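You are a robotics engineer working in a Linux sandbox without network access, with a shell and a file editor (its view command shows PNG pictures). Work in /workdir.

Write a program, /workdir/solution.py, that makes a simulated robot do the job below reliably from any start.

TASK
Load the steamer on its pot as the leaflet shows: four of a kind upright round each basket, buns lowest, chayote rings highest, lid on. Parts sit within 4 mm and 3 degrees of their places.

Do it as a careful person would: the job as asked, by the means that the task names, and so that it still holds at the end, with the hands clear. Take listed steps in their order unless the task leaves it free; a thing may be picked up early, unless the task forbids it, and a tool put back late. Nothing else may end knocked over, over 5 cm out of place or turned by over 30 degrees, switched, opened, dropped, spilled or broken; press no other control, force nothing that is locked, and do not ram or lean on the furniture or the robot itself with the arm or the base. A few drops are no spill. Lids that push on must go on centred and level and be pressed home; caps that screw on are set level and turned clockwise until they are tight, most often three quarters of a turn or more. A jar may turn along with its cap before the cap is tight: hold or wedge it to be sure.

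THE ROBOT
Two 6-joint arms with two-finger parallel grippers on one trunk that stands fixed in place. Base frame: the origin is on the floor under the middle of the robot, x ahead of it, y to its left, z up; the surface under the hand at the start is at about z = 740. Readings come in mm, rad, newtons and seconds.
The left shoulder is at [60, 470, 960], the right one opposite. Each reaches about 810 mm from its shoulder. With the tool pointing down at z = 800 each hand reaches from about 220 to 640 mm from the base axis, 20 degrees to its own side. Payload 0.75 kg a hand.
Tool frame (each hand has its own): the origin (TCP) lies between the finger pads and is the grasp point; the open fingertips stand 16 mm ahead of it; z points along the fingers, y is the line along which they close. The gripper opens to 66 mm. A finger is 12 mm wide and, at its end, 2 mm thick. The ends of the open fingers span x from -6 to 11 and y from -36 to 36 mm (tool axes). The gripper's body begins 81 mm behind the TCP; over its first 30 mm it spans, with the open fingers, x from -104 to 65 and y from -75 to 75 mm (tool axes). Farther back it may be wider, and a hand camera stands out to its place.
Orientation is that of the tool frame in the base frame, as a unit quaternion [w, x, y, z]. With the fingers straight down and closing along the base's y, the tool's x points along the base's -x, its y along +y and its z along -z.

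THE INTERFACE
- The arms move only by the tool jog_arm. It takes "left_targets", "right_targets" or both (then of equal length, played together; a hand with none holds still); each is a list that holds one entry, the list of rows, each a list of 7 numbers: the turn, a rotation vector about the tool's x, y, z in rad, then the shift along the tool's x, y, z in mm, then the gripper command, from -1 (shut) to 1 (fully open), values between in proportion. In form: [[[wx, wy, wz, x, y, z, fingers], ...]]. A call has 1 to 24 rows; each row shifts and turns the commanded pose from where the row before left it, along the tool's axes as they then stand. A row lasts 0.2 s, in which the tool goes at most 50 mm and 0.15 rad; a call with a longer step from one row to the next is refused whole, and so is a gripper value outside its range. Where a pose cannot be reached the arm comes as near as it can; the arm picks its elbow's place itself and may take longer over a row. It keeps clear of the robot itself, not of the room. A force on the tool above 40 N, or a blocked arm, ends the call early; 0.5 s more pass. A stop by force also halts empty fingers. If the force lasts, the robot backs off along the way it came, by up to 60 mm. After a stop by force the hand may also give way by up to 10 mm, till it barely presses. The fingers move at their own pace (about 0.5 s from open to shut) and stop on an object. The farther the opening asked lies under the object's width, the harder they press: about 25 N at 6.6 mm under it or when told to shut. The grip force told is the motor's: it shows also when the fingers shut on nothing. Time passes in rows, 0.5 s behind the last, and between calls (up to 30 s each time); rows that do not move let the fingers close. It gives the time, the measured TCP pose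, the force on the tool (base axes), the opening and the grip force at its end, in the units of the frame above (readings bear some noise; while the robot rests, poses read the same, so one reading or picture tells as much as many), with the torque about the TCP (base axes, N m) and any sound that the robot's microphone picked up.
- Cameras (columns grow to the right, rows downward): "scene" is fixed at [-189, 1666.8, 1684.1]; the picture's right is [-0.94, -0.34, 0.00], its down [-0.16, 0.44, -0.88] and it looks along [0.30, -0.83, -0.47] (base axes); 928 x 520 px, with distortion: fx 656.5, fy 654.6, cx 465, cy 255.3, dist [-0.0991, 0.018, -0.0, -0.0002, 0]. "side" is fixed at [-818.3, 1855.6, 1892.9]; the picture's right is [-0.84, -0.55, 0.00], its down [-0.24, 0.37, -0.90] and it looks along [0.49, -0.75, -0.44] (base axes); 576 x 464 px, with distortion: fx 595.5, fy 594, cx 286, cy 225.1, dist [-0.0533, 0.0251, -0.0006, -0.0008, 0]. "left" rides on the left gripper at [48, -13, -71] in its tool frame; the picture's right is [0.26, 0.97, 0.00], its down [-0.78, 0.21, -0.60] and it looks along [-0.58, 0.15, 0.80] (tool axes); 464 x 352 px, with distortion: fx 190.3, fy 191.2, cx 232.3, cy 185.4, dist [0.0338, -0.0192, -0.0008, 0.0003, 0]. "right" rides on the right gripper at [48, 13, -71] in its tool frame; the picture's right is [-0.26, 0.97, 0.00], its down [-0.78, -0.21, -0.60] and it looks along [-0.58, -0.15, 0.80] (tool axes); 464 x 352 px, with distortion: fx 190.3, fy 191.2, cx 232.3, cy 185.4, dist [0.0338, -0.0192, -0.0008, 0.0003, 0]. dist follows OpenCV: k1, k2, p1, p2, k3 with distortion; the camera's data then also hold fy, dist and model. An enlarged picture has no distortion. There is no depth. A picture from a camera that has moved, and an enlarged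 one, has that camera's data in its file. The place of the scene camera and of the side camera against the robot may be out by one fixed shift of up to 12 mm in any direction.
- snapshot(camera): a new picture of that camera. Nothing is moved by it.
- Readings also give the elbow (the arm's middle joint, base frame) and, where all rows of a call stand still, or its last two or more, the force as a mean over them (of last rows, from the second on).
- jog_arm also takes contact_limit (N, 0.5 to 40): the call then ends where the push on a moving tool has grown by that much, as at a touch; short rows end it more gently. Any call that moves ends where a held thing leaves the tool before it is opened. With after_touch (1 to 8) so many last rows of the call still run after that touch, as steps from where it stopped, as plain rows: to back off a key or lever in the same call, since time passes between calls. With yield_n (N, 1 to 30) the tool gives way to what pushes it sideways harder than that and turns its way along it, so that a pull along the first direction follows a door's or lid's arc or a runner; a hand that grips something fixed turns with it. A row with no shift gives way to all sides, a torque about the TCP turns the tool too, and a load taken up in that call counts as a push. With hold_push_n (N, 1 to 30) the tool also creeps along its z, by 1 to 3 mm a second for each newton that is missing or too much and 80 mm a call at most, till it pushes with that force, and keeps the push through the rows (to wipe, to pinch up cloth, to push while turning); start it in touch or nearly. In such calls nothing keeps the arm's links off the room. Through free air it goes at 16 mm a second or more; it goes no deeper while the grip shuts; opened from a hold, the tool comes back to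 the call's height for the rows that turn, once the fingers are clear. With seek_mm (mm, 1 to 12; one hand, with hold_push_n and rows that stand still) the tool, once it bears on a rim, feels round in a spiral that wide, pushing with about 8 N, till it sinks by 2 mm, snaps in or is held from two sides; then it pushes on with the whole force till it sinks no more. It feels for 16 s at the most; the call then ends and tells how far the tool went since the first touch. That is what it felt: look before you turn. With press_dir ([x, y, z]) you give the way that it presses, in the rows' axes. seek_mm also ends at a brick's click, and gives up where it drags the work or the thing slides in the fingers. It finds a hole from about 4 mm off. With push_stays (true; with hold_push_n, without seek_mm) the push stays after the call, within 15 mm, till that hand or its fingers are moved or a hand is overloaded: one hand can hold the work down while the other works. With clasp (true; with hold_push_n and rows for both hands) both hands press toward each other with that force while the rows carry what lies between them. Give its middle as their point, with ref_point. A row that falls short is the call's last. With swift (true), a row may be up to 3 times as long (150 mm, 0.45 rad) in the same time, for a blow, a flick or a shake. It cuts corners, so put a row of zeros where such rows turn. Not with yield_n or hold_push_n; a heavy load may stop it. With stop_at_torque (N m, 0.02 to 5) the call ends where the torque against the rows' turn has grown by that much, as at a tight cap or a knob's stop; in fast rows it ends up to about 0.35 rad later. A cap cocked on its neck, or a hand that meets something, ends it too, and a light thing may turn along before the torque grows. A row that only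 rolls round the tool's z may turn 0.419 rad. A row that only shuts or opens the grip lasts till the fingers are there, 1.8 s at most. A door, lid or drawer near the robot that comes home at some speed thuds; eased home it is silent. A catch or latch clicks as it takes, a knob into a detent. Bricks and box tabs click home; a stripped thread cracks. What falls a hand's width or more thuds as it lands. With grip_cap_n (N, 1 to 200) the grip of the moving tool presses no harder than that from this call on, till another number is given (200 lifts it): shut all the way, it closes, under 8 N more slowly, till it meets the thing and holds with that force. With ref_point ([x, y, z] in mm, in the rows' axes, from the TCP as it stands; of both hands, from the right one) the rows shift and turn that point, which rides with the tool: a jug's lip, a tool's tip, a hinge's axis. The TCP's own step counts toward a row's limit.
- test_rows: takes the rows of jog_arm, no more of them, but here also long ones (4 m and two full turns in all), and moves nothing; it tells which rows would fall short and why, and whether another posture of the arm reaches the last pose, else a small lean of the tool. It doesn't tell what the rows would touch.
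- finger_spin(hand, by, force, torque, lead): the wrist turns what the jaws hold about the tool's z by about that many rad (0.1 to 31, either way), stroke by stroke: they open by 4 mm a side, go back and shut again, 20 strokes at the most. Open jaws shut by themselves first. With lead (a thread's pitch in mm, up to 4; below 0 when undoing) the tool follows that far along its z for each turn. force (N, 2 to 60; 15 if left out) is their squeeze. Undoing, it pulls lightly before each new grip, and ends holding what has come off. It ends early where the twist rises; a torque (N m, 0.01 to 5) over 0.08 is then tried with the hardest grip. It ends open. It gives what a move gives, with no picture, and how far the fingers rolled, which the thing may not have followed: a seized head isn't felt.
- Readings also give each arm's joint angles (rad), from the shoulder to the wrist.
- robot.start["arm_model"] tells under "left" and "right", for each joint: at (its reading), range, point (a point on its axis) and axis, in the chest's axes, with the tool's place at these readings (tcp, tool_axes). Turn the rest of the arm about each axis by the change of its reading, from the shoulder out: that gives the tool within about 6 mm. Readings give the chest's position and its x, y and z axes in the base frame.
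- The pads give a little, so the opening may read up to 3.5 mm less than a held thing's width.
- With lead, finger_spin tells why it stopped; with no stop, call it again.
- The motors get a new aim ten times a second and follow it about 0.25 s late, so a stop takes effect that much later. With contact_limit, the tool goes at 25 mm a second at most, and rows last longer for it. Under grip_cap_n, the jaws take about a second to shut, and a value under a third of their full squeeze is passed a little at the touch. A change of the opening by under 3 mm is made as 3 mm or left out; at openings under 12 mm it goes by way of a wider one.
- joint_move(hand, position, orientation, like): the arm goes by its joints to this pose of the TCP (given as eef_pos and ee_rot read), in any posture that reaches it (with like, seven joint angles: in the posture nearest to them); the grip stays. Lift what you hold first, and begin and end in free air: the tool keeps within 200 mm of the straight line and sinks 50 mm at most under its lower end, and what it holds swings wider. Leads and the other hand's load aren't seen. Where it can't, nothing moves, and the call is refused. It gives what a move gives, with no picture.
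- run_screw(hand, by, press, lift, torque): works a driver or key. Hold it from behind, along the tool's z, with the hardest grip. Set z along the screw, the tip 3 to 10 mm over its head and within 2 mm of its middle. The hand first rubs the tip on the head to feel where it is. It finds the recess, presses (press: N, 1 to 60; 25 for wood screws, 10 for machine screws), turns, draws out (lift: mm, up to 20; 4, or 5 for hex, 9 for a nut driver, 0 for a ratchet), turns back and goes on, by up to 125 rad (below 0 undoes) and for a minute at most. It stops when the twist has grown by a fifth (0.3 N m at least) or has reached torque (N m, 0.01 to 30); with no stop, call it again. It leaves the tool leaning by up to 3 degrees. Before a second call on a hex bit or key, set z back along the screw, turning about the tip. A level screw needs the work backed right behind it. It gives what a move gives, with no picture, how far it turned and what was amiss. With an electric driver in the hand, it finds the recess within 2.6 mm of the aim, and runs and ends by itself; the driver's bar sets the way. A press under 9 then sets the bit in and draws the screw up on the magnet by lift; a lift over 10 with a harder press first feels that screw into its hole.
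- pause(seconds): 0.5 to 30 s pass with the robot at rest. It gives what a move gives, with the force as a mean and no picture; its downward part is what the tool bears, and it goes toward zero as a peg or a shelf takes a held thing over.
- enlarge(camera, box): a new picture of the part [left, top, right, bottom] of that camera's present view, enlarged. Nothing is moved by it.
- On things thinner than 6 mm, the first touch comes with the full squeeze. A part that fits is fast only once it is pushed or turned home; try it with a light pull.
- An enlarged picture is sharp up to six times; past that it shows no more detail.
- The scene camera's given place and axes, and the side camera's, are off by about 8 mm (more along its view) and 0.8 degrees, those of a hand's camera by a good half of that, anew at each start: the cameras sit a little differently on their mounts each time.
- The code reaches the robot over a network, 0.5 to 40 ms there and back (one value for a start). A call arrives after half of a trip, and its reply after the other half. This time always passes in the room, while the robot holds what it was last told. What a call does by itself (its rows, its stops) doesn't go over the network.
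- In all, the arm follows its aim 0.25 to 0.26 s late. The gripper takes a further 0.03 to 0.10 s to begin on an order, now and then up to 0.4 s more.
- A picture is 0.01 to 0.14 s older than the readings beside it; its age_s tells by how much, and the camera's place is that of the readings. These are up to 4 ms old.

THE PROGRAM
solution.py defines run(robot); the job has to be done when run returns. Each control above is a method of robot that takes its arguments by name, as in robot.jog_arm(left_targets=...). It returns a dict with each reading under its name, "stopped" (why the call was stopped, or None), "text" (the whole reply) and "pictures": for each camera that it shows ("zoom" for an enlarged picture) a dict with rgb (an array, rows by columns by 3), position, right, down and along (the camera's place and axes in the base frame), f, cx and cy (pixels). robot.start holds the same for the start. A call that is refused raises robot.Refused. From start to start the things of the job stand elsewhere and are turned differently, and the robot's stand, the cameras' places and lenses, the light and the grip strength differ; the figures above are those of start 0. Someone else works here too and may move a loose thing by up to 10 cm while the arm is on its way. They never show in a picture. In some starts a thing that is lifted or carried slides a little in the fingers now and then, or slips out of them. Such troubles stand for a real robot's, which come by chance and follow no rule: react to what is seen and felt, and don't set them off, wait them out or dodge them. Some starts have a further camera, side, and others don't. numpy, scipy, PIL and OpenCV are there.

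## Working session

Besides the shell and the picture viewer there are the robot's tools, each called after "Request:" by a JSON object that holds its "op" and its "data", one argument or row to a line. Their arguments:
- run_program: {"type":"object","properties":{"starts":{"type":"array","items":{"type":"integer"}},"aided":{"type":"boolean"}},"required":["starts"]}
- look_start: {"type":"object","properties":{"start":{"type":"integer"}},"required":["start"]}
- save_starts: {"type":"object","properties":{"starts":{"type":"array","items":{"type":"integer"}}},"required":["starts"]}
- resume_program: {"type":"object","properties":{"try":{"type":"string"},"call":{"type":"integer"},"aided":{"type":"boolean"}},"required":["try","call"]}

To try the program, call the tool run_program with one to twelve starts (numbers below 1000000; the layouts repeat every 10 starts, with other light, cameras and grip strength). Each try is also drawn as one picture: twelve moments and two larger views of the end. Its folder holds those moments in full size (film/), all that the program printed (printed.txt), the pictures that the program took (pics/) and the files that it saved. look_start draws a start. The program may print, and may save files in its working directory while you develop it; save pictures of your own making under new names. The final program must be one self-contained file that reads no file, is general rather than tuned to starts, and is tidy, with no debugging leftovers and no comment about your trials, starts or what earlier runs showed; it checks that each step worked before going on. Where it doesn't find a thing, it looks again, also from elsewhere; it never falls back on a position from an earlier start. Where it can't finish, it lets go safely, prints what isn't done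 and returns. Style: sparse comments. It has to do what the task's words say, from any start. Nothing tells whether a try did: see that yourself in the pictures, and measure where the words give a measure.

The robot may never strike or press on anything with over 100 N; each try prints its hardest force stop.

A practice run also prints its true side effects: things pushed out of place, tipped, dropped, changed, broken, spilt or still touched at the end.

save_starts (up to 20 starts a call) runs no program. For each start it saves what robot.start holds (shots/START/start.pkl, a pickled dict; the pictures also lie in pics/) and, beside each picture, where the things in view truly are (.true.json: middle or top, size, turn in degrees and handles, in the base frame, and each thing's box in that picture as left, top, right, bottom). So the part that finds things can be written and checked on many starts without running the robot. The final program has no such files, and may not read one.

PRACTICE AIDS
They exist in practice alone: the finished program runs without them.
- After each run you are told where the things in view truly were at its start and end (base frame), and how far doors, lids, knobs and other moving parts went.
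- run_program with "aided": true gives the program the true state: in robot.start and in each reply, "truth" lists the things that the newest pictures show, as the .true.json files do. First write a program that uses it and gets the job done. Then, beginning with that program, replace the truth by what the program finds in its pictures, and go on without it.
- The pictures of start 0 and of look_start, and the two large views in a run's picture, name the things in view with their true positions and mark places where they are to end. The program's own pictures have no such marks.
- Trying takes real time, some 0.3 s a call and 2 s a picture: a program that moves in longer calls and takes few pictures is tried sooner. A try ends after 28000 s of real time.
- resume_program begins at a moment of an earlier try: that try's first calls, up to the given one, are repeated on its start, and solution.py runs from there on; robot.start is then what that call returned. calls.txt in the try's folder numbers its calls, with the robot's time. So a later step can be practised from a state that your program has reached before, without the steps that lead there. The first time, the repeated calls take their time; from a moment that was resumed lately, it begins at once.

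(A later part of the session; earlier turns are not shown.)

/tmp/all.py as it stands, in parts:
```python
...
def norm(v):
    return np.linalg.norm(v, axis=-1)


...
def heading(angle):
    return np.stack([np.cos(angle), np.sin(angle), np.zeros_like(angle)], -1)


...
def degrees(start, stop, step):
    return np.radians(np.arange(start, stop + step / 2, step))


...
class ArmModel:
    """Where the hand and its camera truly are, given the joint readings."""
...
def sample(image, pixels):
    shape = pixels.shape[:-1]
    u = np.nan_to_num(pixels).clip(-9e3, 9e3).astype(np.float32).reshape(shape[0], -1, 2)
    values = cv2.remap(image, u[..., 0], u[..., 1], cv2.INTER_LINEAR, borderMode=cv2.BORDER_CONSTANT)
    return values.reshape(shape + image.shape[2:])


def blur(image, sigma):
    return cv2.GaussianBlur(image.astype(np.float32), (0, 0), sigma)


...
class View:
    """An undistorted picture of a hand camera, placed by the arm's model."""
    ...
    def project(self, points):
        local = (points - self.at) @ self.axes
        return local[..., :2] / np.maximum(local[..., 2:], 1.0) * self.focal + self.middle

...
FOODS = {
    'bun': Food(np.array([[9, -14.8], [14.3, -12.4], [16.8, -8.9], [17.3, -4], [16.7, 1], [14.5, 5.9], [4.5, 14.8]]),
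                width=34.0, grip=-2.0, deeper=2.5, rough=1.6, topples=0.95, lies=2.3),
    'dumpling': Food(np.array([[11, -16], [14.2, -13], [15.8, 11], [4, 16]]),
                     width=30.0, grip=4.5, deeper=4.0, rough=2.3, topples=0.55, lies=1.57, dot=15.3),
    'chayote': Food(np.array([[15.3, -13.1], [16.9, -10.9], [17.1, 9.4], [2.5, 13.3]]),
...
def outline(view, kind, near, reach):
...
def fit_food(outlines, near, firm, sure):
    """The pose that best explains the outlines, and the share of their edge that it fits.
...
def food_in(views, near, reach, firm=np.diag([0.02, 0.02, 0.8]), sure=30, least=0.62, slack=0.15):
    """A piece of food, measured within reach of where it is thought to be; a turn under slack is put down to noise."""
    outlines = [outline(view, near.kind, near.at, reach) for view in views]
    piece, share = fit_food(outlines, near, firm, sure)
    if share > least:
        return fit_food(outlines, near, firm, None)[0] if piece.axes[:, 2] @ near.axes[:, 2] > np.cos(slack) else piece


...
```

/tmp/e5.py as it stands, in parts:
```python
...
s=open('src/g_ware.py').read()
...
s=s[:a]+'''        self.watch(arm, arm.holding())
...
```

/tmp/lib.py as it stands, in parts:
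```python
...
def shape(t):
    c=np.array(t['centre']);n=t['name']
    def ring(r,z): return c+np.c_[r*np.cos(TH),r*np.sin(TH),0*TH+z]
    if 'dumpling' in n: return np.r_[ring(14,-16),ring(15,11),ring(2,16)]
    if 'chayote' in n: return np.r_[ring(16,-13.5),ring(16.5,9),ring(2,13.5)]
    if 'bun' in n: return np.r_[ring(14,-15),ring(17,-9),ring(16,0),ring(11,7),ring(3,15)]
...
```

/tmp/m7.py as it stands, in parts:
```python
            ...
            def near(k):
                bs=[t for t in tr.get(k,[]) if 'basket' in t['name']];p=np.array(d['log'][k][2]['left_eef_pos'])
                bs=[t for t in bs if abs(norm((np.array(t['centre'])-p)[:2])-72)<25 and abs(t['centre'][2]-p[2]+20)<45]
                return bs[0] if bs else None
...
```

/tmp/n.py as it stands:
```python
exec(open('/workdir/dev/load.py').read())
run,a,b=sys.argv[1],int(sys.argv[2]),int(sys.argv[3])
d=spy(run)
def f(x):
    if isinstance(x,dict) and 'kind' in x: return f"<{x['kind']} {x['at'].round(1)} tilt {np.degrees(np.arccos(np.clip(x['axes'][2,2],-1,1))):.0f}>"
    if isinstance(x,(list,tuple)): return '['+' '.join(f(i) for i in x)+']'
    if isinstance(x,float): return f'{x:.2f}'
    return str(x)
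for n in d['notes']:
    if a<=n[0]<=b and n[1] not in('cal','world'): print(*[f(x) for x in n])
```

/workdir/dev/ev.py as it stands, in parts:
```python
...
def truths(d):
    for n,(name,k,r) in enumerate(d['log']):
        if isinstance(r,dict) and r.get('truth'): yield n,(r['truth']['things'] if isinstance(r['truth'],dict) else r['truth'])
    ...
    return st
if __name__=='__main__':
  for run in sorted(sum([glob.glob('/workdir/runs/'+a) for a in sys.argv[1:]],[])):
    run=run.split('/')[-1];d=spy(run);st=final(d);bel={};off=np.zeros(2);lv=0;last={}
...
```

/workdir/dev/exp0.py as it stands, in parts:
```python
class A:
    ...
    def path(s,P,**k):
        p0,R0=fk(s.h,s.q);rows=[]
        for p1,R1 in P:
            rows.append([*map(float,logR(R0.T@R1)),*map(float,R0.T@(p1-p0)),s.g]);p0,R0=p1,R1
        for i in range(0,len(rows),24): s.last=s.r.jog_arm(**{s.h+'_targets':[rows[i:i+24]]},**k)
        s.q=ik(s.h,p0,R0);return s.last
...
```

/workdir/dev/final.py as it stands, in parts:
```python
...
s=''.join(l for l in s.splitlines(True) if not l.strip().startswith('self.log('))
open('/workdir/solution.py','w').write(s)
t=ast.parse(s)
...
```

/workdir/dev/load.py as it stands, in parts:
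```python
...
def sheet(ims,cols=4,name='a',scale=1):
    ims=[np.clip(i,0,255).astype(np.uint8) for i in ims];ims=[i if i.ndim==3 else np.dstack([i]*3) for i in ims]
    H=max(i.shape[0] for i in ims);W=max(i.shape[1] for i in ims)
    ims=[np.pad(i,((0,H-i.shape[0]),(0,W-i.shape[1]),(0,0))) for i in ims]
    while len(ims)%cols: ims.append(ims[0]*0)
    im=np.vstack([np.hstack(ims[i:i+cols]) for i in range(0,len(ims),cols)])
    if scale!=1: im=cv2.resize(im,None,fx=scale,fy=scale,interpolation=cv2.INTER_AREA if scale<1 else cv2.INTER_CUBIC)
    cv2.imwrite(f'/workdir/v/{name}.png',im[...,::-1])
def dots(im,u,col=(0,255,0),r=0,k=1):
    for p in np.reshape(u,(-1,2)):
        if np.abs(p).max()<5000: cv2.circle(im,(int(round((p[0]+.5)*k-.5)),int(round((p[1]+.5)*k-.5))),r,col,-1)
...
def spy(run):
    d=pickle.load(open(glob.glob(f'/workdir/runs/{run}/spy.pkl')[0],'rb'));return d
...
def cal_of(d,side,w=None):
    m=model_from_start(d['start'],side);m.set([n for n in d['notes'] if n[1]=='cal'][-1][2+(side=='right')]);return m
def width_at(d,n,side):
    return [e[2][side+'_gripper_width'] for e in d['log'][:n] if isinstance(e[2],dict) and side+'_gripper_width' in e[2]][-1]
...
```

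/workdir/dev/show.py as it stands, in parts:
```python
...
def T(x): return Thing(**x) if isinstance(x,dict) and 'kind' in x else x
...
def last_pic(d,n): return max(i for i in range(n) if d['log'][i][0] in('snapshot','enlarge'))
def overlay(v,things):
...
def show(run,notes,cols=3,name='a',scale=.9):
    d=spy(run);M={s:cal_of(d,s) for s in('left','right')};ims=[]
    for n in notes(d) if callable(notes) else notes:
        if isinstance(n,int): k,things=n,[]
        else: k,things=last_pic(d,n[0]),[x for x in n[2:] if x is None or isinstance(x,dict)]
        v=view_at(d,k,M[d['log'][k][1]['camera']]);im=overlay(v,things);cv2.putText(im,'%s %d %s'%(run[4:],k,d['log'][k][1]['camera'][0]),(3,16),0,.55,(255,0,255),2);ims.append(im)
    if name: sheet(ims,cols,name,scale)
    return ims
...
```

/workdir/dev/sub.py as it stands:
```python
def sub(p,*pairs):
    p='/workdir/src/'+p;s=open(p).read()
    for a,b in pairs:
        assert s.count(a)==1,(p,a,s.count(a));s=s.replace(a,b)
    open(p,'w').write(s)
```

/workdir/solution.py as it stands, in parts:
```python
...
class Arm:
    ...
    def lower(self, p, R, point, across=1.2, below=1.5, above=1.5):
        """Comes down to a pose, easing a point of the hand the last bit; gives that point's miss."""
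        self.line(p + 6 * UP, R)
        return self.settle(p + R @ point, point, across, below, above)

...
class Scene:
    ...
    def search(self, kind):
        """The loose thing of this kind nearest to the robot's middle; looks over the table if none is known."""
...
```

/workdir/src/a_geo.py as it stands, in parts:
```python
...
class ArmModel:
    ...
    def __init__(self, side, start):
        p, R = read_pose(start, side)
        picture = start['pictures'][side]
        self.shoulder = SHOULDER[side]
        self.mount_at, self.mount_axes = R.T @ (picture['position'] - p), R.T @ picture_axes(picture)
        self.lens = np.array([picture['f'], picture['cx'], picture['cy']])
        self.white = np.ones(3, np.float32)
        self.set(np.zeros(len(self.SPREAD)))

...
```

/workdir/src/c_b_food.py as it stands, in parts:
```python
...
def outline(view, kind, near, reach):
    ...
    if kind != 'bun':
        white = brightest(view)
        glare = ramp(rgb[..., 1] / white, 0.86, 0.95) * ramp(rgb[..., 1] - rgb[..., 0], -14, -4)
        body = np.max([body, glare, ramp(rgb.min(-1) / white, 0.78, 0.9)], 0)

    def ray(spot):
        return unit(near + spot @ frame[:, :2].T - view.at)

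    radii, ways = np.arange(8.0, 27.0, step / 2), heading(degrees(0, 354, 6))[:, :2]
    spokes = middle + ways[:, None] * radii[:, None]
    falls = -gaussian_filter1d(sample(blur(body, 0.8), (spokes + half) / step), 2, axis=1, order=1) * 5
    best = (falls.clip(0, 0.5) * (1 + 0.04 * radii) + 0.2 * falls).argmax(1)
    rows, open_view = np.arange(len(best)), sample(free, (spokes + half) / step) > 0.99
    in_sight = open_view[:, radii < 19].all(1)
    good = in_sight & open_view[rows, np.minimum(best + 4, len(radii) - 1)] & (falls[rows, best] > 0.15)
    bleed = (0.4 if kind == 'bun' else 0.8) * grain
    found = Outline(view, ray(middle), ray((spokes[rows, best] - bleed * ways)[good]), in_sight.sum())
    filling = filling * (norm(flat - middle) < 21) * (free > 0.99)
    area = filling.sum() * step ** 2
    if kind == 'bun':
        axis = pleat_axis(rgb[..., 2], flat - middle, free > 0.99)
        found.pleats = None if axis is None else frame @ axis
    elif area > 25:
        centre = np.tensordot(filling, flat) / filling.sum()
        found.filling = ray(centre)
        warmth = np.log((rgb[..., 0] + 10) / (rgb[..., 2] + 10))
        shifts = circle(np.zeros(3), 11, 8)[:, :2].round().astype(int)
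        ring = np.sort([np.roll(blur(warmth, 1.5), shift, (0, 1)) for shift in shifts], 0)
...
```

View /workdir/v/a.png

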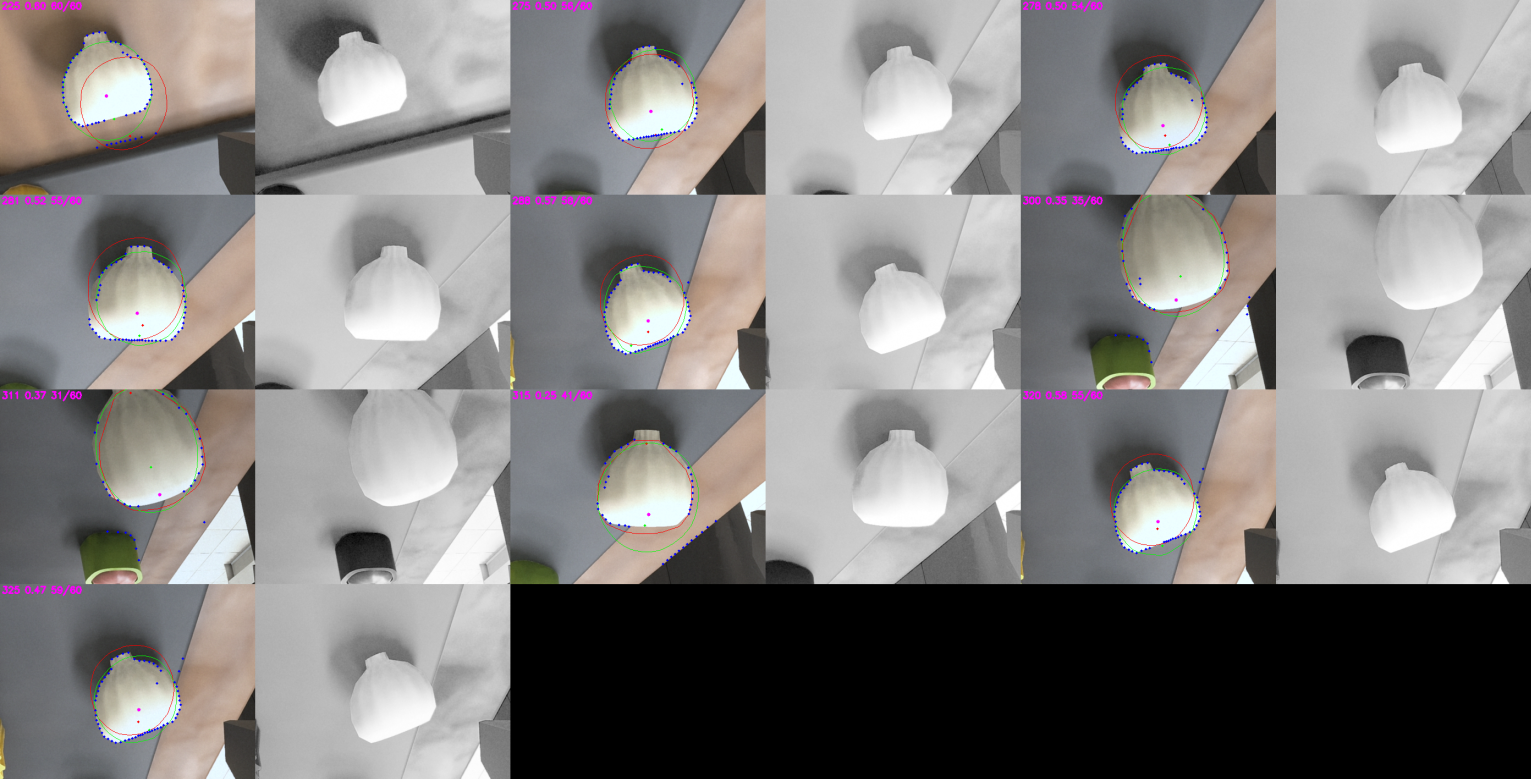

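```bash
cd /workdir; cat > /tmp/b1.py <<'EOF'
exec(open('/workdir/dev/ev.py').read().split("if __name__=='__main__':\n  for run")[0])
def kind(t): return next((k for k in FOODS if k in t['name']),None)
out=[]
for run in sorted(sum([glob.glob('/workdir/runs/'+a) for a in sys.argv[2:]],[])):
    run=run.split('/')[-1]
    try: d=spy(run);M={s:cal_of(d,s) for s in('left','right')}
    except Exception as e: print(run,'skip',repr(e)[:60]);continue
    tr=dict(truths(d))
    for n in d['notes']:
        if n[1] in('examine','hover') and n[3]['kind'] in FOODS:
            k=last_pic(d,n[0]);tt=[t for t in tr.get(k,[]) if kind(t)];near=T(n[3])
            t=min(tt,key=lambda t:norm(t['centre']-near.at)) if tt else None
            if t and norm((t['centre']-near.at))>26: t=None
            out.append(dict(run=run,k=k,what=n[1],side=n[2],near=n[3],seen=n[4],true=t,pic=list(d['log'][k][2]['pictures'].values())[0],width=width_at(d,k,n[2]),model=dict(M[n[2]].__dict__)))
pickle.dump(out,open(sys.argv[1],'wb'));print(len(out),out[5]['true'])
EOF
(python3 /tmp/b1.py /tmp/bA.pkl '02[0123]_*' > /tmp/kA.log 2>&1 &) ; time python3 /tmp/b1.py /tmp/bB.pkl '02[4-9]_*'; sleep 5; cat /tmp/kA.log; ls -la /tmp/b?.pkl; python3 /tmp/n.py 029_start178 600 660; sed -n 56,100p src/g_ware.py
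```

```text
027_start200 skip IndexError('list index out of range')
027_start201 skip IndexError('list index out of range')
027_start202 skip IndexError('list index out of range')
027_start203 skip IndexError('list index out of range')
027_start204 skip IndexError('list index out of range')
027_start205 skip IndexError('list index out of range')
027_start206 skip IndexError('list index out of range')
027_start207 skip IndexError('list index out of range')
027_start208 skip IndexError('list index out of range')
027_start209 skip IndexError('list index out of range')
1687 {'name': 'white bun', 'centre': [623.0, -200.0, 765.0], 'size': [35.0, 33.0, 30.0], 'yaw': 142.0, 'tilt': 0, 'foot_top_z': [750.0, 780.0]}
2310 {'name': 'white bun', 'centre': [497.0, -170.0, 765.0], 'size': [35.0, 33.0, 30.0], 'yaw': -8.0, 'tilt': 0, 'foot_top_z': [750.0, 780.0]}
-rw-r--r-- 1 agent agent 449842282 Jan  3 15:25 /tmp/bA.pkl
-rw-r--r-- 1 agent agent 320669267 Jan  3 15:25 /tmp/bB.pkl
602 down [-0.93 -0.18  0.34]
603 shut chayote 32.80
609 hand <chayote [337.1 -48.4 803.3] tilt 1> <chayote [337.1 -48.6 802.3] tilt 1> [-0.12  0.16  1.01]
619 examine left <chayote [339.1 -49.4 753.1] tilt 0> <chayote [338.4 -48.5 752.1] tilt 0>
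620 direct left <chayote [338.4 -48.5 752.1] tilt 0> 1 [False -0.52 5.00]
623 hover left <chayote [338.4 -48.5 752.1] tilt 0> <chayote [337.7 -48.8 752.3] tilt 0>
626 down [-0.13  0.48 -1.5 ]
627 shut chayote 32.20
628 T 628 the left arm was stopped in row 7 (left hand): the held thing left the tool; the commanded
635 examine left <chayote [336.9 -47.7 763.1] tilt 0> None
638 examine left <chayote [336.9 -47.7 763.1] tilt 0> None
642 examine left <chayote [336.9 -47.7 763.1] tilt 0> None
643 T 643 a chayote is not where it was
646 examine right <chayote [ 319.8 -415.2  761.5] tilt 0> <chayote [ 318.7 -415.   758.5] tilt 24>
649 examine right <chayote [ 318.7 -415.   758.5] tilt 24> <chayote [ 319.  -416.1  757.5] tilt 24>
650 aside right <chayote [ 319.  -416.1  757.5] tilt 24> [338.48 -48.97 740.  ] 7.55 [  5.  -20.    0.7]
652 hover right <chayote [ 319.  -416.1  757.5] tilt 24> <chayote [ 319.  -415.8  757.8] tilt 24>
655 down [-0.24 -1.07 -0.92]
656 shut chayote 32.60
    def take(self, arm, thing, p, R, opening, rise):
        """Hovers over a thing, corrects the grip at p, R by a last look, and shuts the fingers on it."""
        food = FOODS.get(thing.kind)
        arm.preset_fingers(opening)
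        for _ in range(2):
            self.move(arm, p + rise * (UP if food else thing.axes[:, 2]), R, gap=110 if food else 35)
            if food:
                seen = food_in([arm.look_closely(surroundings(thing))], thing, 15, np.diag([0.02, 0.02, 2.0]), 150,
                               0.35 if thing in self.served else 0.5, 0.4)
            else:
                seen = ware_in(arm.look(), [thing], (6, 6, 1, 0.004, 0.004), 10)
            self.log('hover', arm.side, thing, seen)
            if not seen or norm(seen.at - thing.at) > 15 or seen.tilt > thing.tilt + 0.5:
                raise Trouble(f'a {thing.kind} is not where it was')
            shift = seen.at - thing.at
            p, thing.at = p + shift, seen.at
            if norm(shift) < 6:
                break
        miss = arm.lower(p, R, PAD, 1.3, *((1.5, 1.5) if food or thing.kind == 'lid' else (3, 3)))
        self.log('down', miss)
        if norm(miss) > 6:
            raise Trouble(f'the hand did not get down to a {thing.kind}')
        arm.set_fingers(0, 3.5 if food else 200)
        p, R = arm.pose()
        if food:
            thing.at = thing.at - R[:, 1] * (R[:, 1] @ (thing.at - p))
        self.log('shut', thing.kind, arm.width)
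        if not grips_well(arm, thing):
            arm.set_fingers(opening)
            raise Trouble(f'the fingers missed a {thing.kind}')
        arm.hold(thing)
        arm.origin = p, R, opening, rise, self.served if thing in self.served else self.loose
        for things in (self.loose, self.served):
            if thing in things:
                things.remove(thing)

    def leave(self, arm, opening, rise, things):
        """Opens the fingers, lifts the hand, and enters what it held among the things."""
        thing = arm.holding()
        arm.set_fingers(opening)
        arm.let_go()
        things.append(thing)
        arm.rise(rise, 0.3)
        return thing

real	0m7.975s
user	0m6.422s
sys	0m1.185s
```

```bash
cd /workdir; cat > /tmp/s3.py <<'EOF'
exec(open('/workdir/dev/show.py').read().split("if __name__")[0])
d=spy('029_start178')
for n in range(624,636):
    name,k,r=d['log'][n]
    print(n,name,{a:(np.shape(b) if isinstance(b,list) else b) for a,b in k.items()},r.get('t'),r.get('left_eef_pos'),r.get('left_gripper_width'),r.get('left_gripper_force'),r.get('stopped'),r.get('sound'),[ (t['centre'],t['tilt']) for t in (r.get('truth') or []) if 'chayote' in t['name']] )
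print(d['log'][627][2].get('text'));print(np.round(d['log'][627][1]['left_targets'][0],2))
w=[n for n in d['notes'] if n[1]=='world'][-1];G,room=w[4];print(G[room>12][:,0].min())
show('029_start178',[622,634,635,637],4,'a',.8)
EOF
python3 /tmp/s3.py; grep -n "def rise" -A32 src/e_arm.py; grep -h "slipped" runs/*/printed.txt | sort | uniq -c
```

```text
624 jog_arm {'left_targets': (1, 2, 7)} 1136.4 [330.2, -45.7, 764.8] 42.1 0.1 None None [([333.0, -53.0, 753.0], 0), ([449.0, 48.0, 923.0], 0), ([308.0, -419.0, 759.0], 22), ([323.0, -503.0, 759.0], 25)]
625 jog_arm {'left_targets': (1, 2, 7)} 1137.4 [328.9, -43.3, 762.0] 42.1 0.1 None None [([333.0, -53.0, 753.0], 0), ([449.0, 48.0, 923.0], 0), ([308.0, -419.0, 759.0], 22), ([323.0, -503.0, 759.0], 25)]
626 jog_arm {'left_targets': (1, 1, 7), 'grip_cap_n': 3.5} 1139.3 [328.2, -42.8, 761.2] 32.2 4.1 None None [([332.0, -53.0, 754.0], 0), ([449.0, 48.0, 923.0], 0), ([308.0, -419.0, 759.0], 22), ([323.0, -503.0, 759.0], 25)]
627 jog_arm {'left_targets': (1, 7, 7)} 1141.9 [327.0, -42.2, 819.7] 16.0 0.2 stopped in row 7 (left hand): the held thing left the tool; the commanded pose is now the measured one None [([162.0, 88.0, 63.0], 90), ([449.0, 48.0, 923.0], 0), ([308.0, -419.0, 759.0], 22), ([323.0, -503.0, 759.0], 25)]
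628 pause {'seconds': 1.0} 1143.4 [327.0, -41.7, 819.5] 0.0 13.8 None None [([157.0, 166.0, 63.0], 90), ([449.0, 48.0, 923.0], 0), ([308.0, -419.0, 759.0], 22), ([323.0, -503.0, 759.0], 25)]
629 joint_move {'hand': 'left', 'position': (3,), 'orientation': (4,), 'like': (7,)} 1144.1 [326.9, -41.9, 819.5] 0.0 13.5 None None [([157.0, 166.0, 63.0], 90), ([449.0, 48.0, 923.0], 0), ([308.0, -419.0, 759.0], 22), ([323.0, -503.0, 759.0], 25)]
630 jog_arm {'left_targets': (1, 1, 7)} 1144.9 [326.9, -41.9, 819.5] 0.0 13.7 None None [([157.0, 166.0, 63.0], 90), ([449.0, 48.0, 923.0], 0), ([308.0, -419.0, 759.0], 22), ([323.0, -503.0, 759.0], 25)]
631 jog_arm {'left_targets': (1, 6, 7)} 1146.6 [326.7, -42.0, 858.2] 0.0 13.6 None None [([157.0, 166.0, 63.0], 90), ([449.0, 48.0, 923.0], 0), ([308.0, -419.0, 759.0], 22), ([323.0, -503.0, 759.0], 25)]
632 jog_arm {'left_targets': (1, 17, 7)} 1150.6 [316.4, -26.5, 848.4] 65.9 0.1 None None [([157.0, 166.0, 63.0], 90), ([449.0, 48.0, 923.0], 0), ([308.0, -419.0, 759.0], 22), ([323.0, -503.0, 759.0], 25)]
633 jog_arm {'left_targets': (1, 17, 7)} 1154.5 [308.6, -14.1, 840.9] 65.9 0.1 None None [([157.0, 166.0, 63.0], 90), ([449.0, 48.0, 923.0], 0), ([308.0, -419.0, 759.0], 22), ([323.0, -503.0, 759.0], 25)]
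634 enlarge {'camera': 'left', 'box': (4,)} None None None None None None [([157.0, 166.0, 63.0], 90), ([449.0, 48.0, 923.0], 0), ([308.0, -419.0, 759.0], 22), ([323.0, -503.0, 759.0], 25)]
635 snapshot {'camera': 'left'} None None None None None None [([157.0, 166.0, 63.0], 90), ([449.0, 48.0, 923.0], 0), ([308.0, -419.0, 759.0], 22), ([323.0, -503.0, 759.0], 25)]
t: 1141.9
left_eef_pos: [327.0, -42.2, 819.7]
left_ee_rot: [0.103, 0.882, -0.39, 0.245]
left_ft_force: [-1.5, 2.0, 1.4]
left_torque: [-0.09, -0.02, -0.06]
left_gripper_width: 16.0
left_gripper_force: 0.2
left_joint angles: [1.147, 0.663, 0.0, 1.503, -0.363, 0.489, -2.548]
left_elbow: [155.0, 259.0, 1160.0]
right_eef_pos: [348.7, -450.0, 1032.3]
right_ee_rot: [0.003, 0.003, 1.0, 0.023]
right_ft_force: [0.3, -0.5, 0.4]
right_torque: [-0.04, 0.02, -0.03]
right_gripper_width: 40.7
right_gripper_force: 0.0
right_joint angles: [0.038, -0.23, 0.0, 1.915, 0.045, 1.449, 0.04]
right_elbow: [49.9, -469.9, 1265.9]
left joints allow a turn about the tool's z of: [0.524, -5.585]
chest position: [0.2, -0.0, 960.0]
chest axes: [[1.0, 0.0, 0.0], [0.0, 1.0, 0.0], [0.0, 0.0, 1.0]]
heard: thud
stopped in row 7 (left hand): the held thing left the tool; the commanded pose is now the measured one
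[[ -0.     0.02  -0.01  10.7    0.44 -11.88  -1.  ]
 [ -0.    -0.     0.     5.14   0.16  -8.56  -1.  ]
 [ -0.    -0.     0.     7.72   0.24 -12.84  -1.  ]
 [ -0.     0.01  -0.    10.21   0.82 -13.52  -1.  ]
 [ -0.     0.01  -0.     8.77   0.98  -9.6   -1.  ]
 [ -0.     0.    -0.     3.37   0.27  -4.51  -1.  ]
 [  0.     0.     0.     0.     0.     0.    -1.  ]]
294.4848306578769
235:    def rise(self, height, speed=0.45):
236-        """Takes the fingertips straight up; at the end of the arm's reach the hand leans about them."""
237-        p, R = self.pose()
238-        leans = degrees(0, 35, 0.5)
239-        leant = turn(leans[:, None] * heading(bearing(p - self.shoulder) - np.pi / 2)) @ R
240-        tips = p + R @ FINGERTIP + np.linspace(0, height, 21)[1:, None, None] * UP
241-        q = self.model.joints(tips - leant @ FINGERTIP, leant)
242-        chosen = (np.minimum(joint_margin(q), -0.09) - 0.2 * leans).argmax(1)
243-        self.glide(np.vstack([self.q, q[np.arange(len(q)), chosen]]), speed)
244-
245-    def lower(self, p, R, point, across=1.2, below=1.5, above=1.5):
246-        """Comes down to a pose, easing a point of the hand the last bit; gives that point's miss."""
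247-        self.line(p + 6 * UP, R)
248-        return self.settle(p + R @ point, point, across, below, above)
249-
250-    def forearm(self, q):
251-        """Points along the forearm's underside."""
252-        _, _, elbow, wrist = chain(q)
253-        return self.shoulder - 35 * UP + np.stack([wrist + share * (elbow - wrist) for share in (0.2, 0.4, 0.6)], -2)
254-
255-    def body(self, p, R, width=None):
256-        """Points on the hand, its load and the forearm."""
257-        fingers, housing = gripper_points(self.width if width is None else width)
258-        hand = carried(p, R, np.concatenate([fingers[::2], housing, self.load]))
259-        return np.concatenate([hand, self.forearm(self.model.joints(p, R))], -2)
260-
261-    def gap_to_mate(self, p, R):
262-        return gap_between(self.body(p, R), self.mate.body(*self.mate.pose()))
263-
264-    def travel(self, p, R, posts, speed=1.0):
265-        """Goes to a pose, over or round the posts and the other hand."""
266-        if self.rows > 150:
267-            self.reset_aim()
     42 A basket has slipped out of the left hand.
      1 A bun has slipped out of the left hand.
     10 A bun has slipped out of the right hand.
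      1 A chayote has slipped out of the left hand.
      6 A chayote has slipped out of the right hand.
      1 A dumpling has slipped out of the left hand.
      2 A dumpling has slipped out of the right hand.
     20 A lid has slipped out of the left hand.
```

View /workdir/v/a.png

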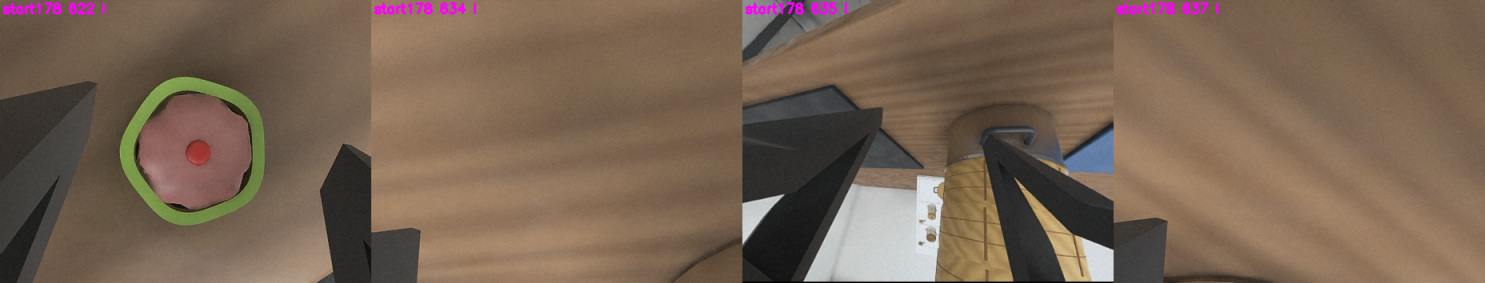

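```bash
cd /workdir; cat > /tmp/s4.py <<'EOF'
exec(open('/workdir/dev/ev.py').read().split("if __name__=='__main__':\n  for run")[0])
import re
for f in sorted(glob.glob('/workdir/runs/*/printed.txt')):
    txt=open(f).read();run=f.split('/')[-2]
    if not re.search('A (bun|chayote|dumpling) has slipped',txt) or not os.path.exists(f.replace('printed.txt','spy.pkl')): continue
    chaos='chaos' in open(f.replace('printed.txt','solution.py')).read().lower()
    d=spy(run);tr=list(truths(d))
    for i,n in enumerate(d['notes']):
        if n[1]=='T' and ('left the tool' in n[3] or 'slip' in n[3]):
            prev=[m for m in d['notes'][:i] if m[1]=='shut'][-1]
            if prev[2] not in FOODS: continue
            side='left' if 'left arm' in n[3] else 'right'
            k=n[0]-1;r=d['log'][k][2];p=np.array(r[side+'_eef_pos'])
            before=[tt for m,tt in tr if m<prev[0]][-1];after=[tt for m,tt in tr if m>k][0]
            B=[tuple(t['centre']) for t in before if prev[2] in t['name']]
            new=[(t['centre'],t['tilt']) for t in after if prev[2] in t['name'] and min(norm(np.array(t['centre'])-b) for b in B)>3]
            t0=d['log'][prev[0]-1][2]['t']
            print(run,'chaos' if chaos else '',prev[2],prev[3],'calls after shut',k-prev[0]+1,'dt %.1f'%(r['t']-t0),p,n[3][22:45],new,[round(norm((np.array(c)-p)[:2])) for c,_ in new])
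EOF
python3 /tmp/s4.py
```

```text
017_start1  chayote 32.3 calls after shut 5 dt 12.8 [ 325.3 -311.5  842.9] ped in row 6 (right han [([422.0, -344.0, 763.0], 0)] [102]
017_start6  dumpling 28.2 calls after shut 3 dt 6.6 [ 410.2 -205.7  965.2] ped in row 13 (right ha [([464.0, -315.0, 766.0], 0)] [122]
020_start6  dumpling 27.7 calls after shut 1 dt 2.6 [ 617.  -540.8  829.6] ped in row 7 (right han [([612.0, -552.0, 755.0], 89)] [12]
020_start9  bun 29.8 calls after shut 3 dt 5.9 [ 376.2 -395.6  922.4] ped in row 9 (right han [([523.0, -355.0, 765.0], 0)] [152]
021_start103  bun 30.7 calls after shut 4 dt 12.1 [ 509.5 -184.2  862.8] ped in row 5 (right han [([427.0, -117.0, 763.0], 131)] [106]
021_start104  dumpling 26.2 calls after shut 2 dt 5.5 [315.6  55.7 984.9] ed in row 9 (left hand) [] []
021_start109  chayote 31.7 calls after shut 4 dt 13.1 [ 443.4 -294.3 1004.8] ped in row 8 (right han [([397.0, -339.0, 767.0], 90)] [64]
022_start100  bun 30.5 calls after shut 5 dt 10.8 [ 576.7 -182.1  864.3] ped in row 7 (right han [([659.0, -41.0, 753.0], 131)] [163]
022_start107  bun 31.0 calls after shut 1 dt 1.7 [ 256.5 -181.9  819.2] ped in row 5 (right han [] []
022_start120  bun 31.2 calls after shut 1 dt 2.4 [ 607.3 -217.3  803.4] ped in row 4 (right han [] []
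022_start120  bun 31.4 calls after shut 1 dt 2.8 [ 607.2 -219.8  823.2] ped in row 6 (right han [([632.0, -324.0, 753.0], 131)] [107]
023_start125  bun 28.1 calls after shut 5 dt 7.3 [570.   -1.5 769.7] ped in row 7 (right han [([559.0, 12.0, 755.0], 0)] [17]
023_start129  bun 29.8 calls after shut 1 dt 3.0 [ 394.7 -480.1  812.3] ped in row 7 (right han [([408.0, -559.0, 753.0], 131)] [80]
024_start133  chayote 33.1 calls after shut 1 dt 3.0 [ 641.  -295.1  840.6] ped in row 7 (right han [] []
026_start160  chayote 32.9 calls after shut 5 dt 10.7 [ 325.8 -312.   835.6] ped in row 14 (right ha [([237.0, -375.0, 753.0], 180)] [109]
026_start163  bun 31.3 calls after shut 1 dt 2.0 [ 503.6 -353.9  813.7] ped in row 5 (right han [([493.0, -359.0, 755.0], 0)] [12]
026_start165  chayote 33.0 calls after shut 7 dt 19.7 [327.9  11.6 780.9] ped in row 6 (right han [([335.0, 2.0, 753.0], 0)] [12]
029_start172  bun 30.4 calls after shut 1 dt 1.8 [ 368.2 -397.7  806.3] ped in row 4 (right han [] []
029_start178  chayote 32.2 calls after shut 1 dt 2.6 [327.  -42.2 819.7] ed in row 7 (left hand) [([157.0, 166.0, 63.0], 90)] [269]
```

```bash
cd /workdir; cat > /tmp/b2.py <<'EOF'
exec(open('/workdir/dev/show.py').read().split("if __name__")[0])
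import multiprocessing as mp
cv2.setNumThreads(1)
def load(): return sum([pickle.load(open(f'/tmp/b{x}.pkl','rb')) for x in 'AB'],[])
def view_of(o):
    m=ArmModel.__new__(ArmModel);m.__dict__.update(o['model'])
    return View(m,{**o['pic'],'rgb':cv2.imdecode(o['pic']['rgb'],1)},o['width'])
def measure(o):
    v=view_of(o);near=T(o['near'])
    if o['what']=='examine': s=food_in([v],near,18,np.diag([0.02,0.02,0.15]),10)
    else: s=food_in([v],near,15,np.diag([0.02,0.02,2.0]),150,0.5,0.4)
    return s and dict(s.__dict__)
def one(i): return measure(D[i])
def kind(t): return next((k for k in FOODS if k in t['name']),None)
def report(D,res):
    for what in('examine','hover'):
        for k in FOODS:
            I=[i for i in res if D[i]['what']==what and D[i]['near']['kind']==k]
            if not I: continue
            P=[i for i in I if D[i]['true'] and kind(D[i]['true'])==k];N=[i for i in I if not D[i]['true']]
            err=np.array([abs(np.degrees(T(res[i]).tilt)-D[i]['true']['tilt']) for i in P if res[i]])
            print(what,k,'n',len(P),'missed',sum(not res[i] for i in P),'tilt err>15:',(err>15).sum(),'>35:',(err>35).sum(),'| nothing there',len(N),'accepted',sum(bool(res[i]) for i in N))
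if __name__=='__main__':
    D=load();I=[i for i,o in enumerate(D) if o['near']['kind'] in sys.argv[2].split(',')]
    with mp.Pool(2) as p: res=dict(zip(I,p.map(one,I,20)))
    pickle.dump(res,open(f'/tmp/res_{sys.argv[1]}.pkl','wb'));report(D,res)
EOF
export OMP_NUM_THREADS=1 OPENBLAS_NUM_THREADS=1; time python3 /tmp/b2.py old bun,dumpling,chayote
```

```text
examine bun n 800 missed 16 tilt err>15: 20 >35: 14 | nothing there 82 accepted 4
examine dumpling n 655 missed 0 tilt err>15: 59 >35: 51 | nothing there 3 accepted 0
examine chayote n 579 missed 0 tilt err>15: 8 >35: 7 | nothing there 15 accepted 2
hover bun n 668 missed 5 tilt err>15: 6 >35: 4 | nothing there 11 accepted 0
hover dumpling n 630 missed 1 tilt err>15: 17 >35: 2 | nothing there 1 accepted 0
hover chayote n 537 missed 0 tilt err>15: 0 >35: 0 | nothing there 1 accepted 0
real	2m24.828s
user	4m34.224s
sys	0m9.079s
```

```bash
cd /workdir; cat > /tmp/b3.py <<'EOF'
exec(open('/tmp/b2.py').read().split("if __name__=='__main__':\n    D")[0])
D=load();res=pickle.load(open(f'/tmp/res_{sys.argv[1]}.pkl','rb'));ims=[]
for i,s in res.items():
    o=D[i]
    if o['near']['kind']==sys.argv[2] and o['true'] and kind(o['true'])==sys.argv[2] and (not s or abs(np.degrees(T(s).tilt)-o['true']['tilt'])>35):
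        im=overlay(view_of(o),[o['near'],s]);cv2.putText(im,'%s %d %s'%(o['run'][:3]+o['run'][9:],o['k'],o['what'][0]),(3,30),0,1,(255,0,255),2)
        cv2.putText(im,'t%d s%s i%d'%(o['true']['tilt'],s and round(np.degrees(T(s).tilt)),i),(3,330),0,1,(255,0,255),2);ims.append(im)
print(len(ims));sheet(ims[::int(sys.argv[3])][:40],8,'a',.4)
EOF
python3 /tmp/b3.py old dumpling 2; cp v/a.png v/b.png; python3 /tmp/b3.py old bun 1
```

```text
54
39
```

View /workdir/v/b.png

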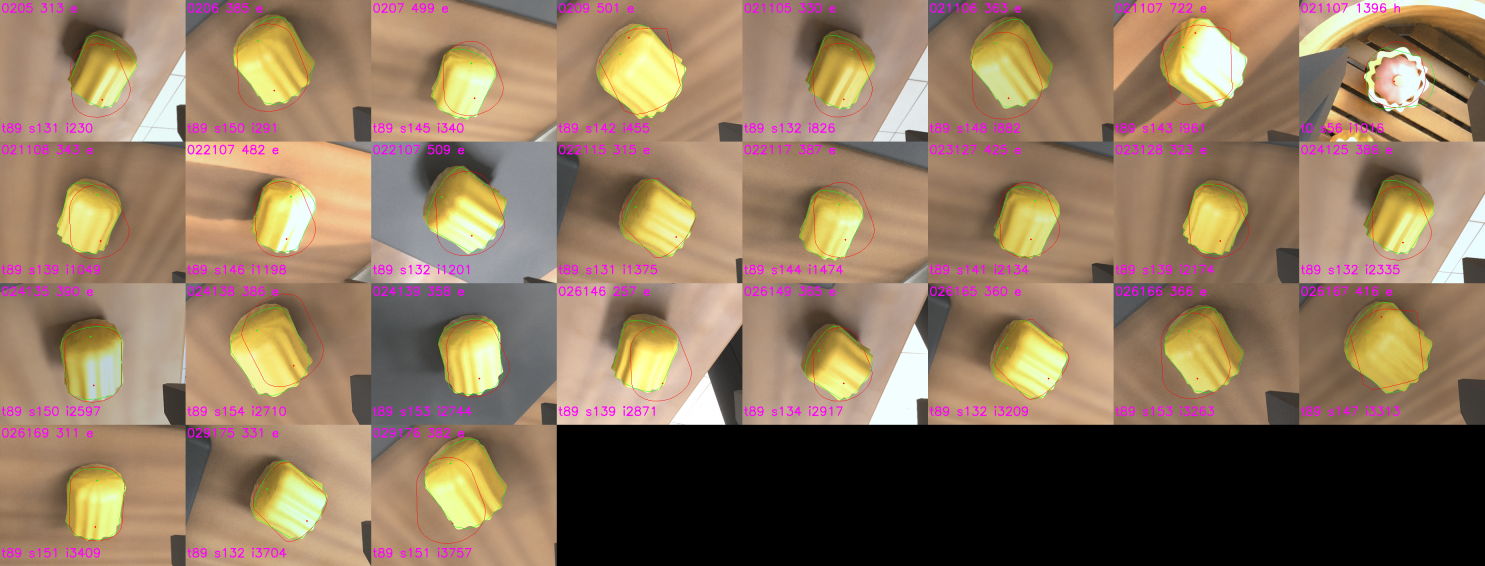

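View /workdir/v/a.png

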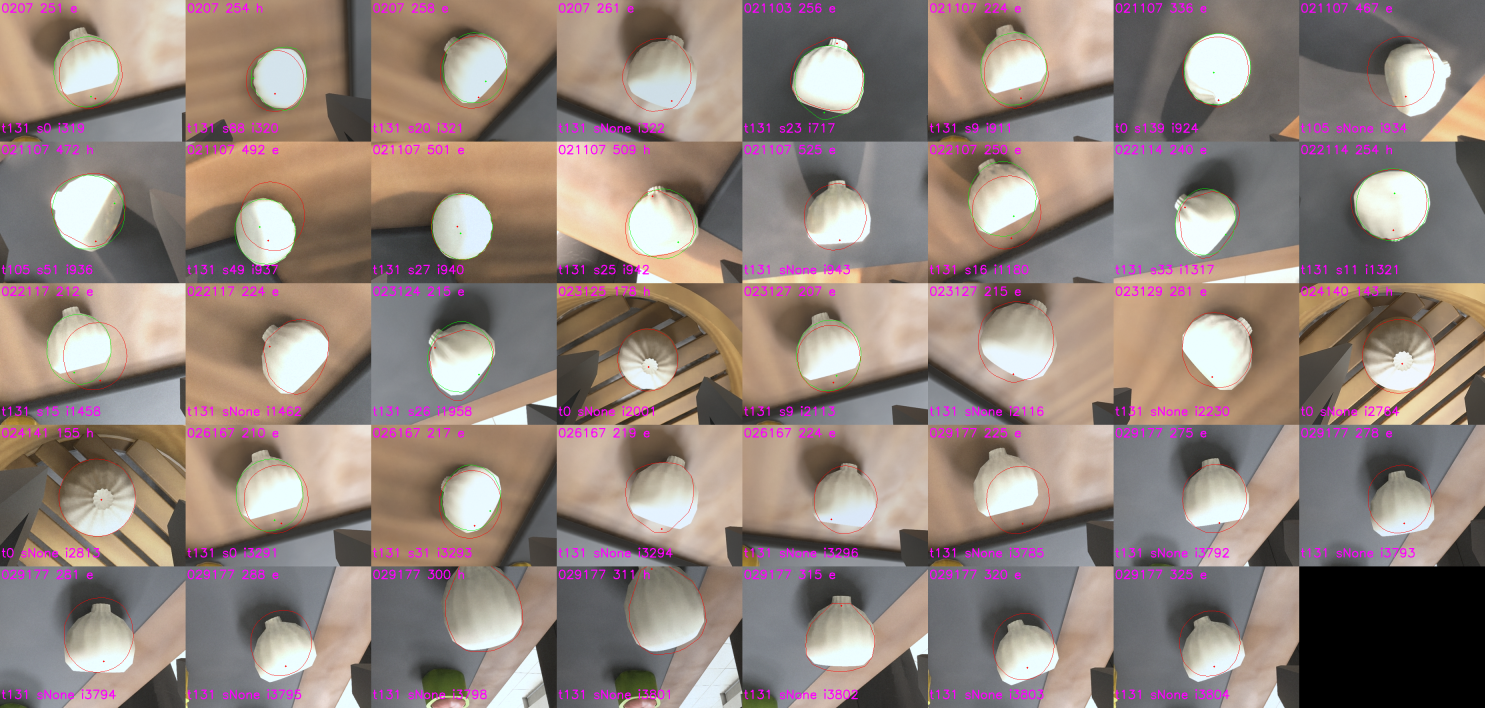

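```bash
cd /workdir; cp -r src /tmp/src_v2; cat > /tmp/e8.py <<'EOF'
exec(open('dev/sub.py').read())
sub('c_b_food.py',
('''    radii, ways = np.arange(8.0, 27.0, step / 2), heading(degrees(0, 354, 6))[:, :2]
    spokes = middle + ways[:, None] * radii[:, None]
    falls = -gaussian_filter1d(sample(blur(body, 0.8), (spokes + half) / step), 2, axis=1, order=1) * 5
    best = (falls.clip(0, 0.5) * (1 + 0.04 * radii) + 0.2 * falls).argmax(1)
    rows, open_view = np.arange(len(best)), sample(free, (spokes + half) / step) > 0.99
    in_sight = open_view[:, radii < 19].all(1)
    good = in_sight & open_view[rows, np.minimum(best + 4, len(radii) - 1)] & (falls[rows, best] > 0.15)
''','''    radii, ways = np.arange(8.0, 27.0, step / 2), heading(degrees(0, 354, 6))[:, :2]
    shift = 0
    for _ in range(3 if kind == 'bun' else 1):
        middle = middle + shift
        spokes = middle + ways[:, None] * radii[:, None]
        falls = -gaussian_filter1d(sample(blur(body, 0.8), (spokes + half) / step), 2, axis=1, order=1) * 5
        best = (falls.clip(0, 0.5) * (1 + 0.04 * radii) + 0.2 * falls).argmax(1)
        rows, open_view = np.arange(len(best)), sample(free, (spokes + half) / step) > 0.99
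        in_sight = open_view[:, radii < 19].all(1)
        good = in_sight & open_view[rows, np.minimum(best + 4, len(radii) - 1)] & (falls[rows, best] > 0.15)
        shift = (good * (radii[best] - 16).clip(-4, 4)) @ ways / 25
'''))
EOF
python3 /tmp/e8.py; export OMP_NUM_THREADS=1 OPENBLAS_NUM_THREADS=1; time python3 /tmp/b2.py a bun
```

```text
examine bun n 800 missed 5 tilt err>15: 18 >35: 14 | nothing there 82 accepted 3
hover bun n 668 missed 5 tilt err>15: 5 >35: 3 | nothing there 11 accepted 0
real	0m56.030s
user	1m41.898s
sys	0m7.262s
```

```bash
cd /workdir; cat > /tmp/b4.py <<'EOF'
exec(open('/tmp/b2.py').read().split("if __name__=='__main__':\n    D")[0])
D=load();res=pickle.load(open(f'/tmp/res_{sys.argv[1]}.pkl','rb'));ims=[]
for i,s in res.items():
    o=D[i]
    if o['near']['kind']=='bun' and o['true'] and kind(o['true'])=='bun' and (not s or abs(np.degrees(T(s).tilt)-o['true']['tilt'])>25):
        v=view_of(o);near=T(o['near']);ol=outline(v,'bun',near.at,18 if o['what']=='examine' else 15)
        firm=np.diag([0.02,0.02,0.15 if o['what']=='examine' else 2]);sure=10 if o['what']=='examine' else 150
        p1,s1=fit_food([ol],near,firm,sure);pl=ol.pleats;ol.pleats=None;p2,s2=fit_food([ol],near,firm,sure)
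        im=overlay(v,[None,p1,None,p2]);dots(im,v.project(v.at+100*ol.rays),(0,0,255),2);dots(im,v.project(v.at+100*ol.middle),(255,0,255),3)
        cv2.putText(im,'%d %s t%d n%d'%(i,o['what'][0],o['true']['tilt'],np.degrees(near.tilt)),(3,30),0,1,(255,0,255),2)
        cv2.putText(im,'%d %.2f|%d %.2f|%s'%(np.degrees(p1.tilt),s1,np.degrees(p2.tilt),s2,'' if pl is None else '%d %.1f'%(np.degrees(np.arccos(pl[2])),-pl@ol.middle)),(3,335),0,.9,(255,0,255),2);ims.append(im)
print(len(ims));sheet(ims[:30],6,'a',.55)
EOF
python3 /tmp/b4.py a
```

```text
27
```

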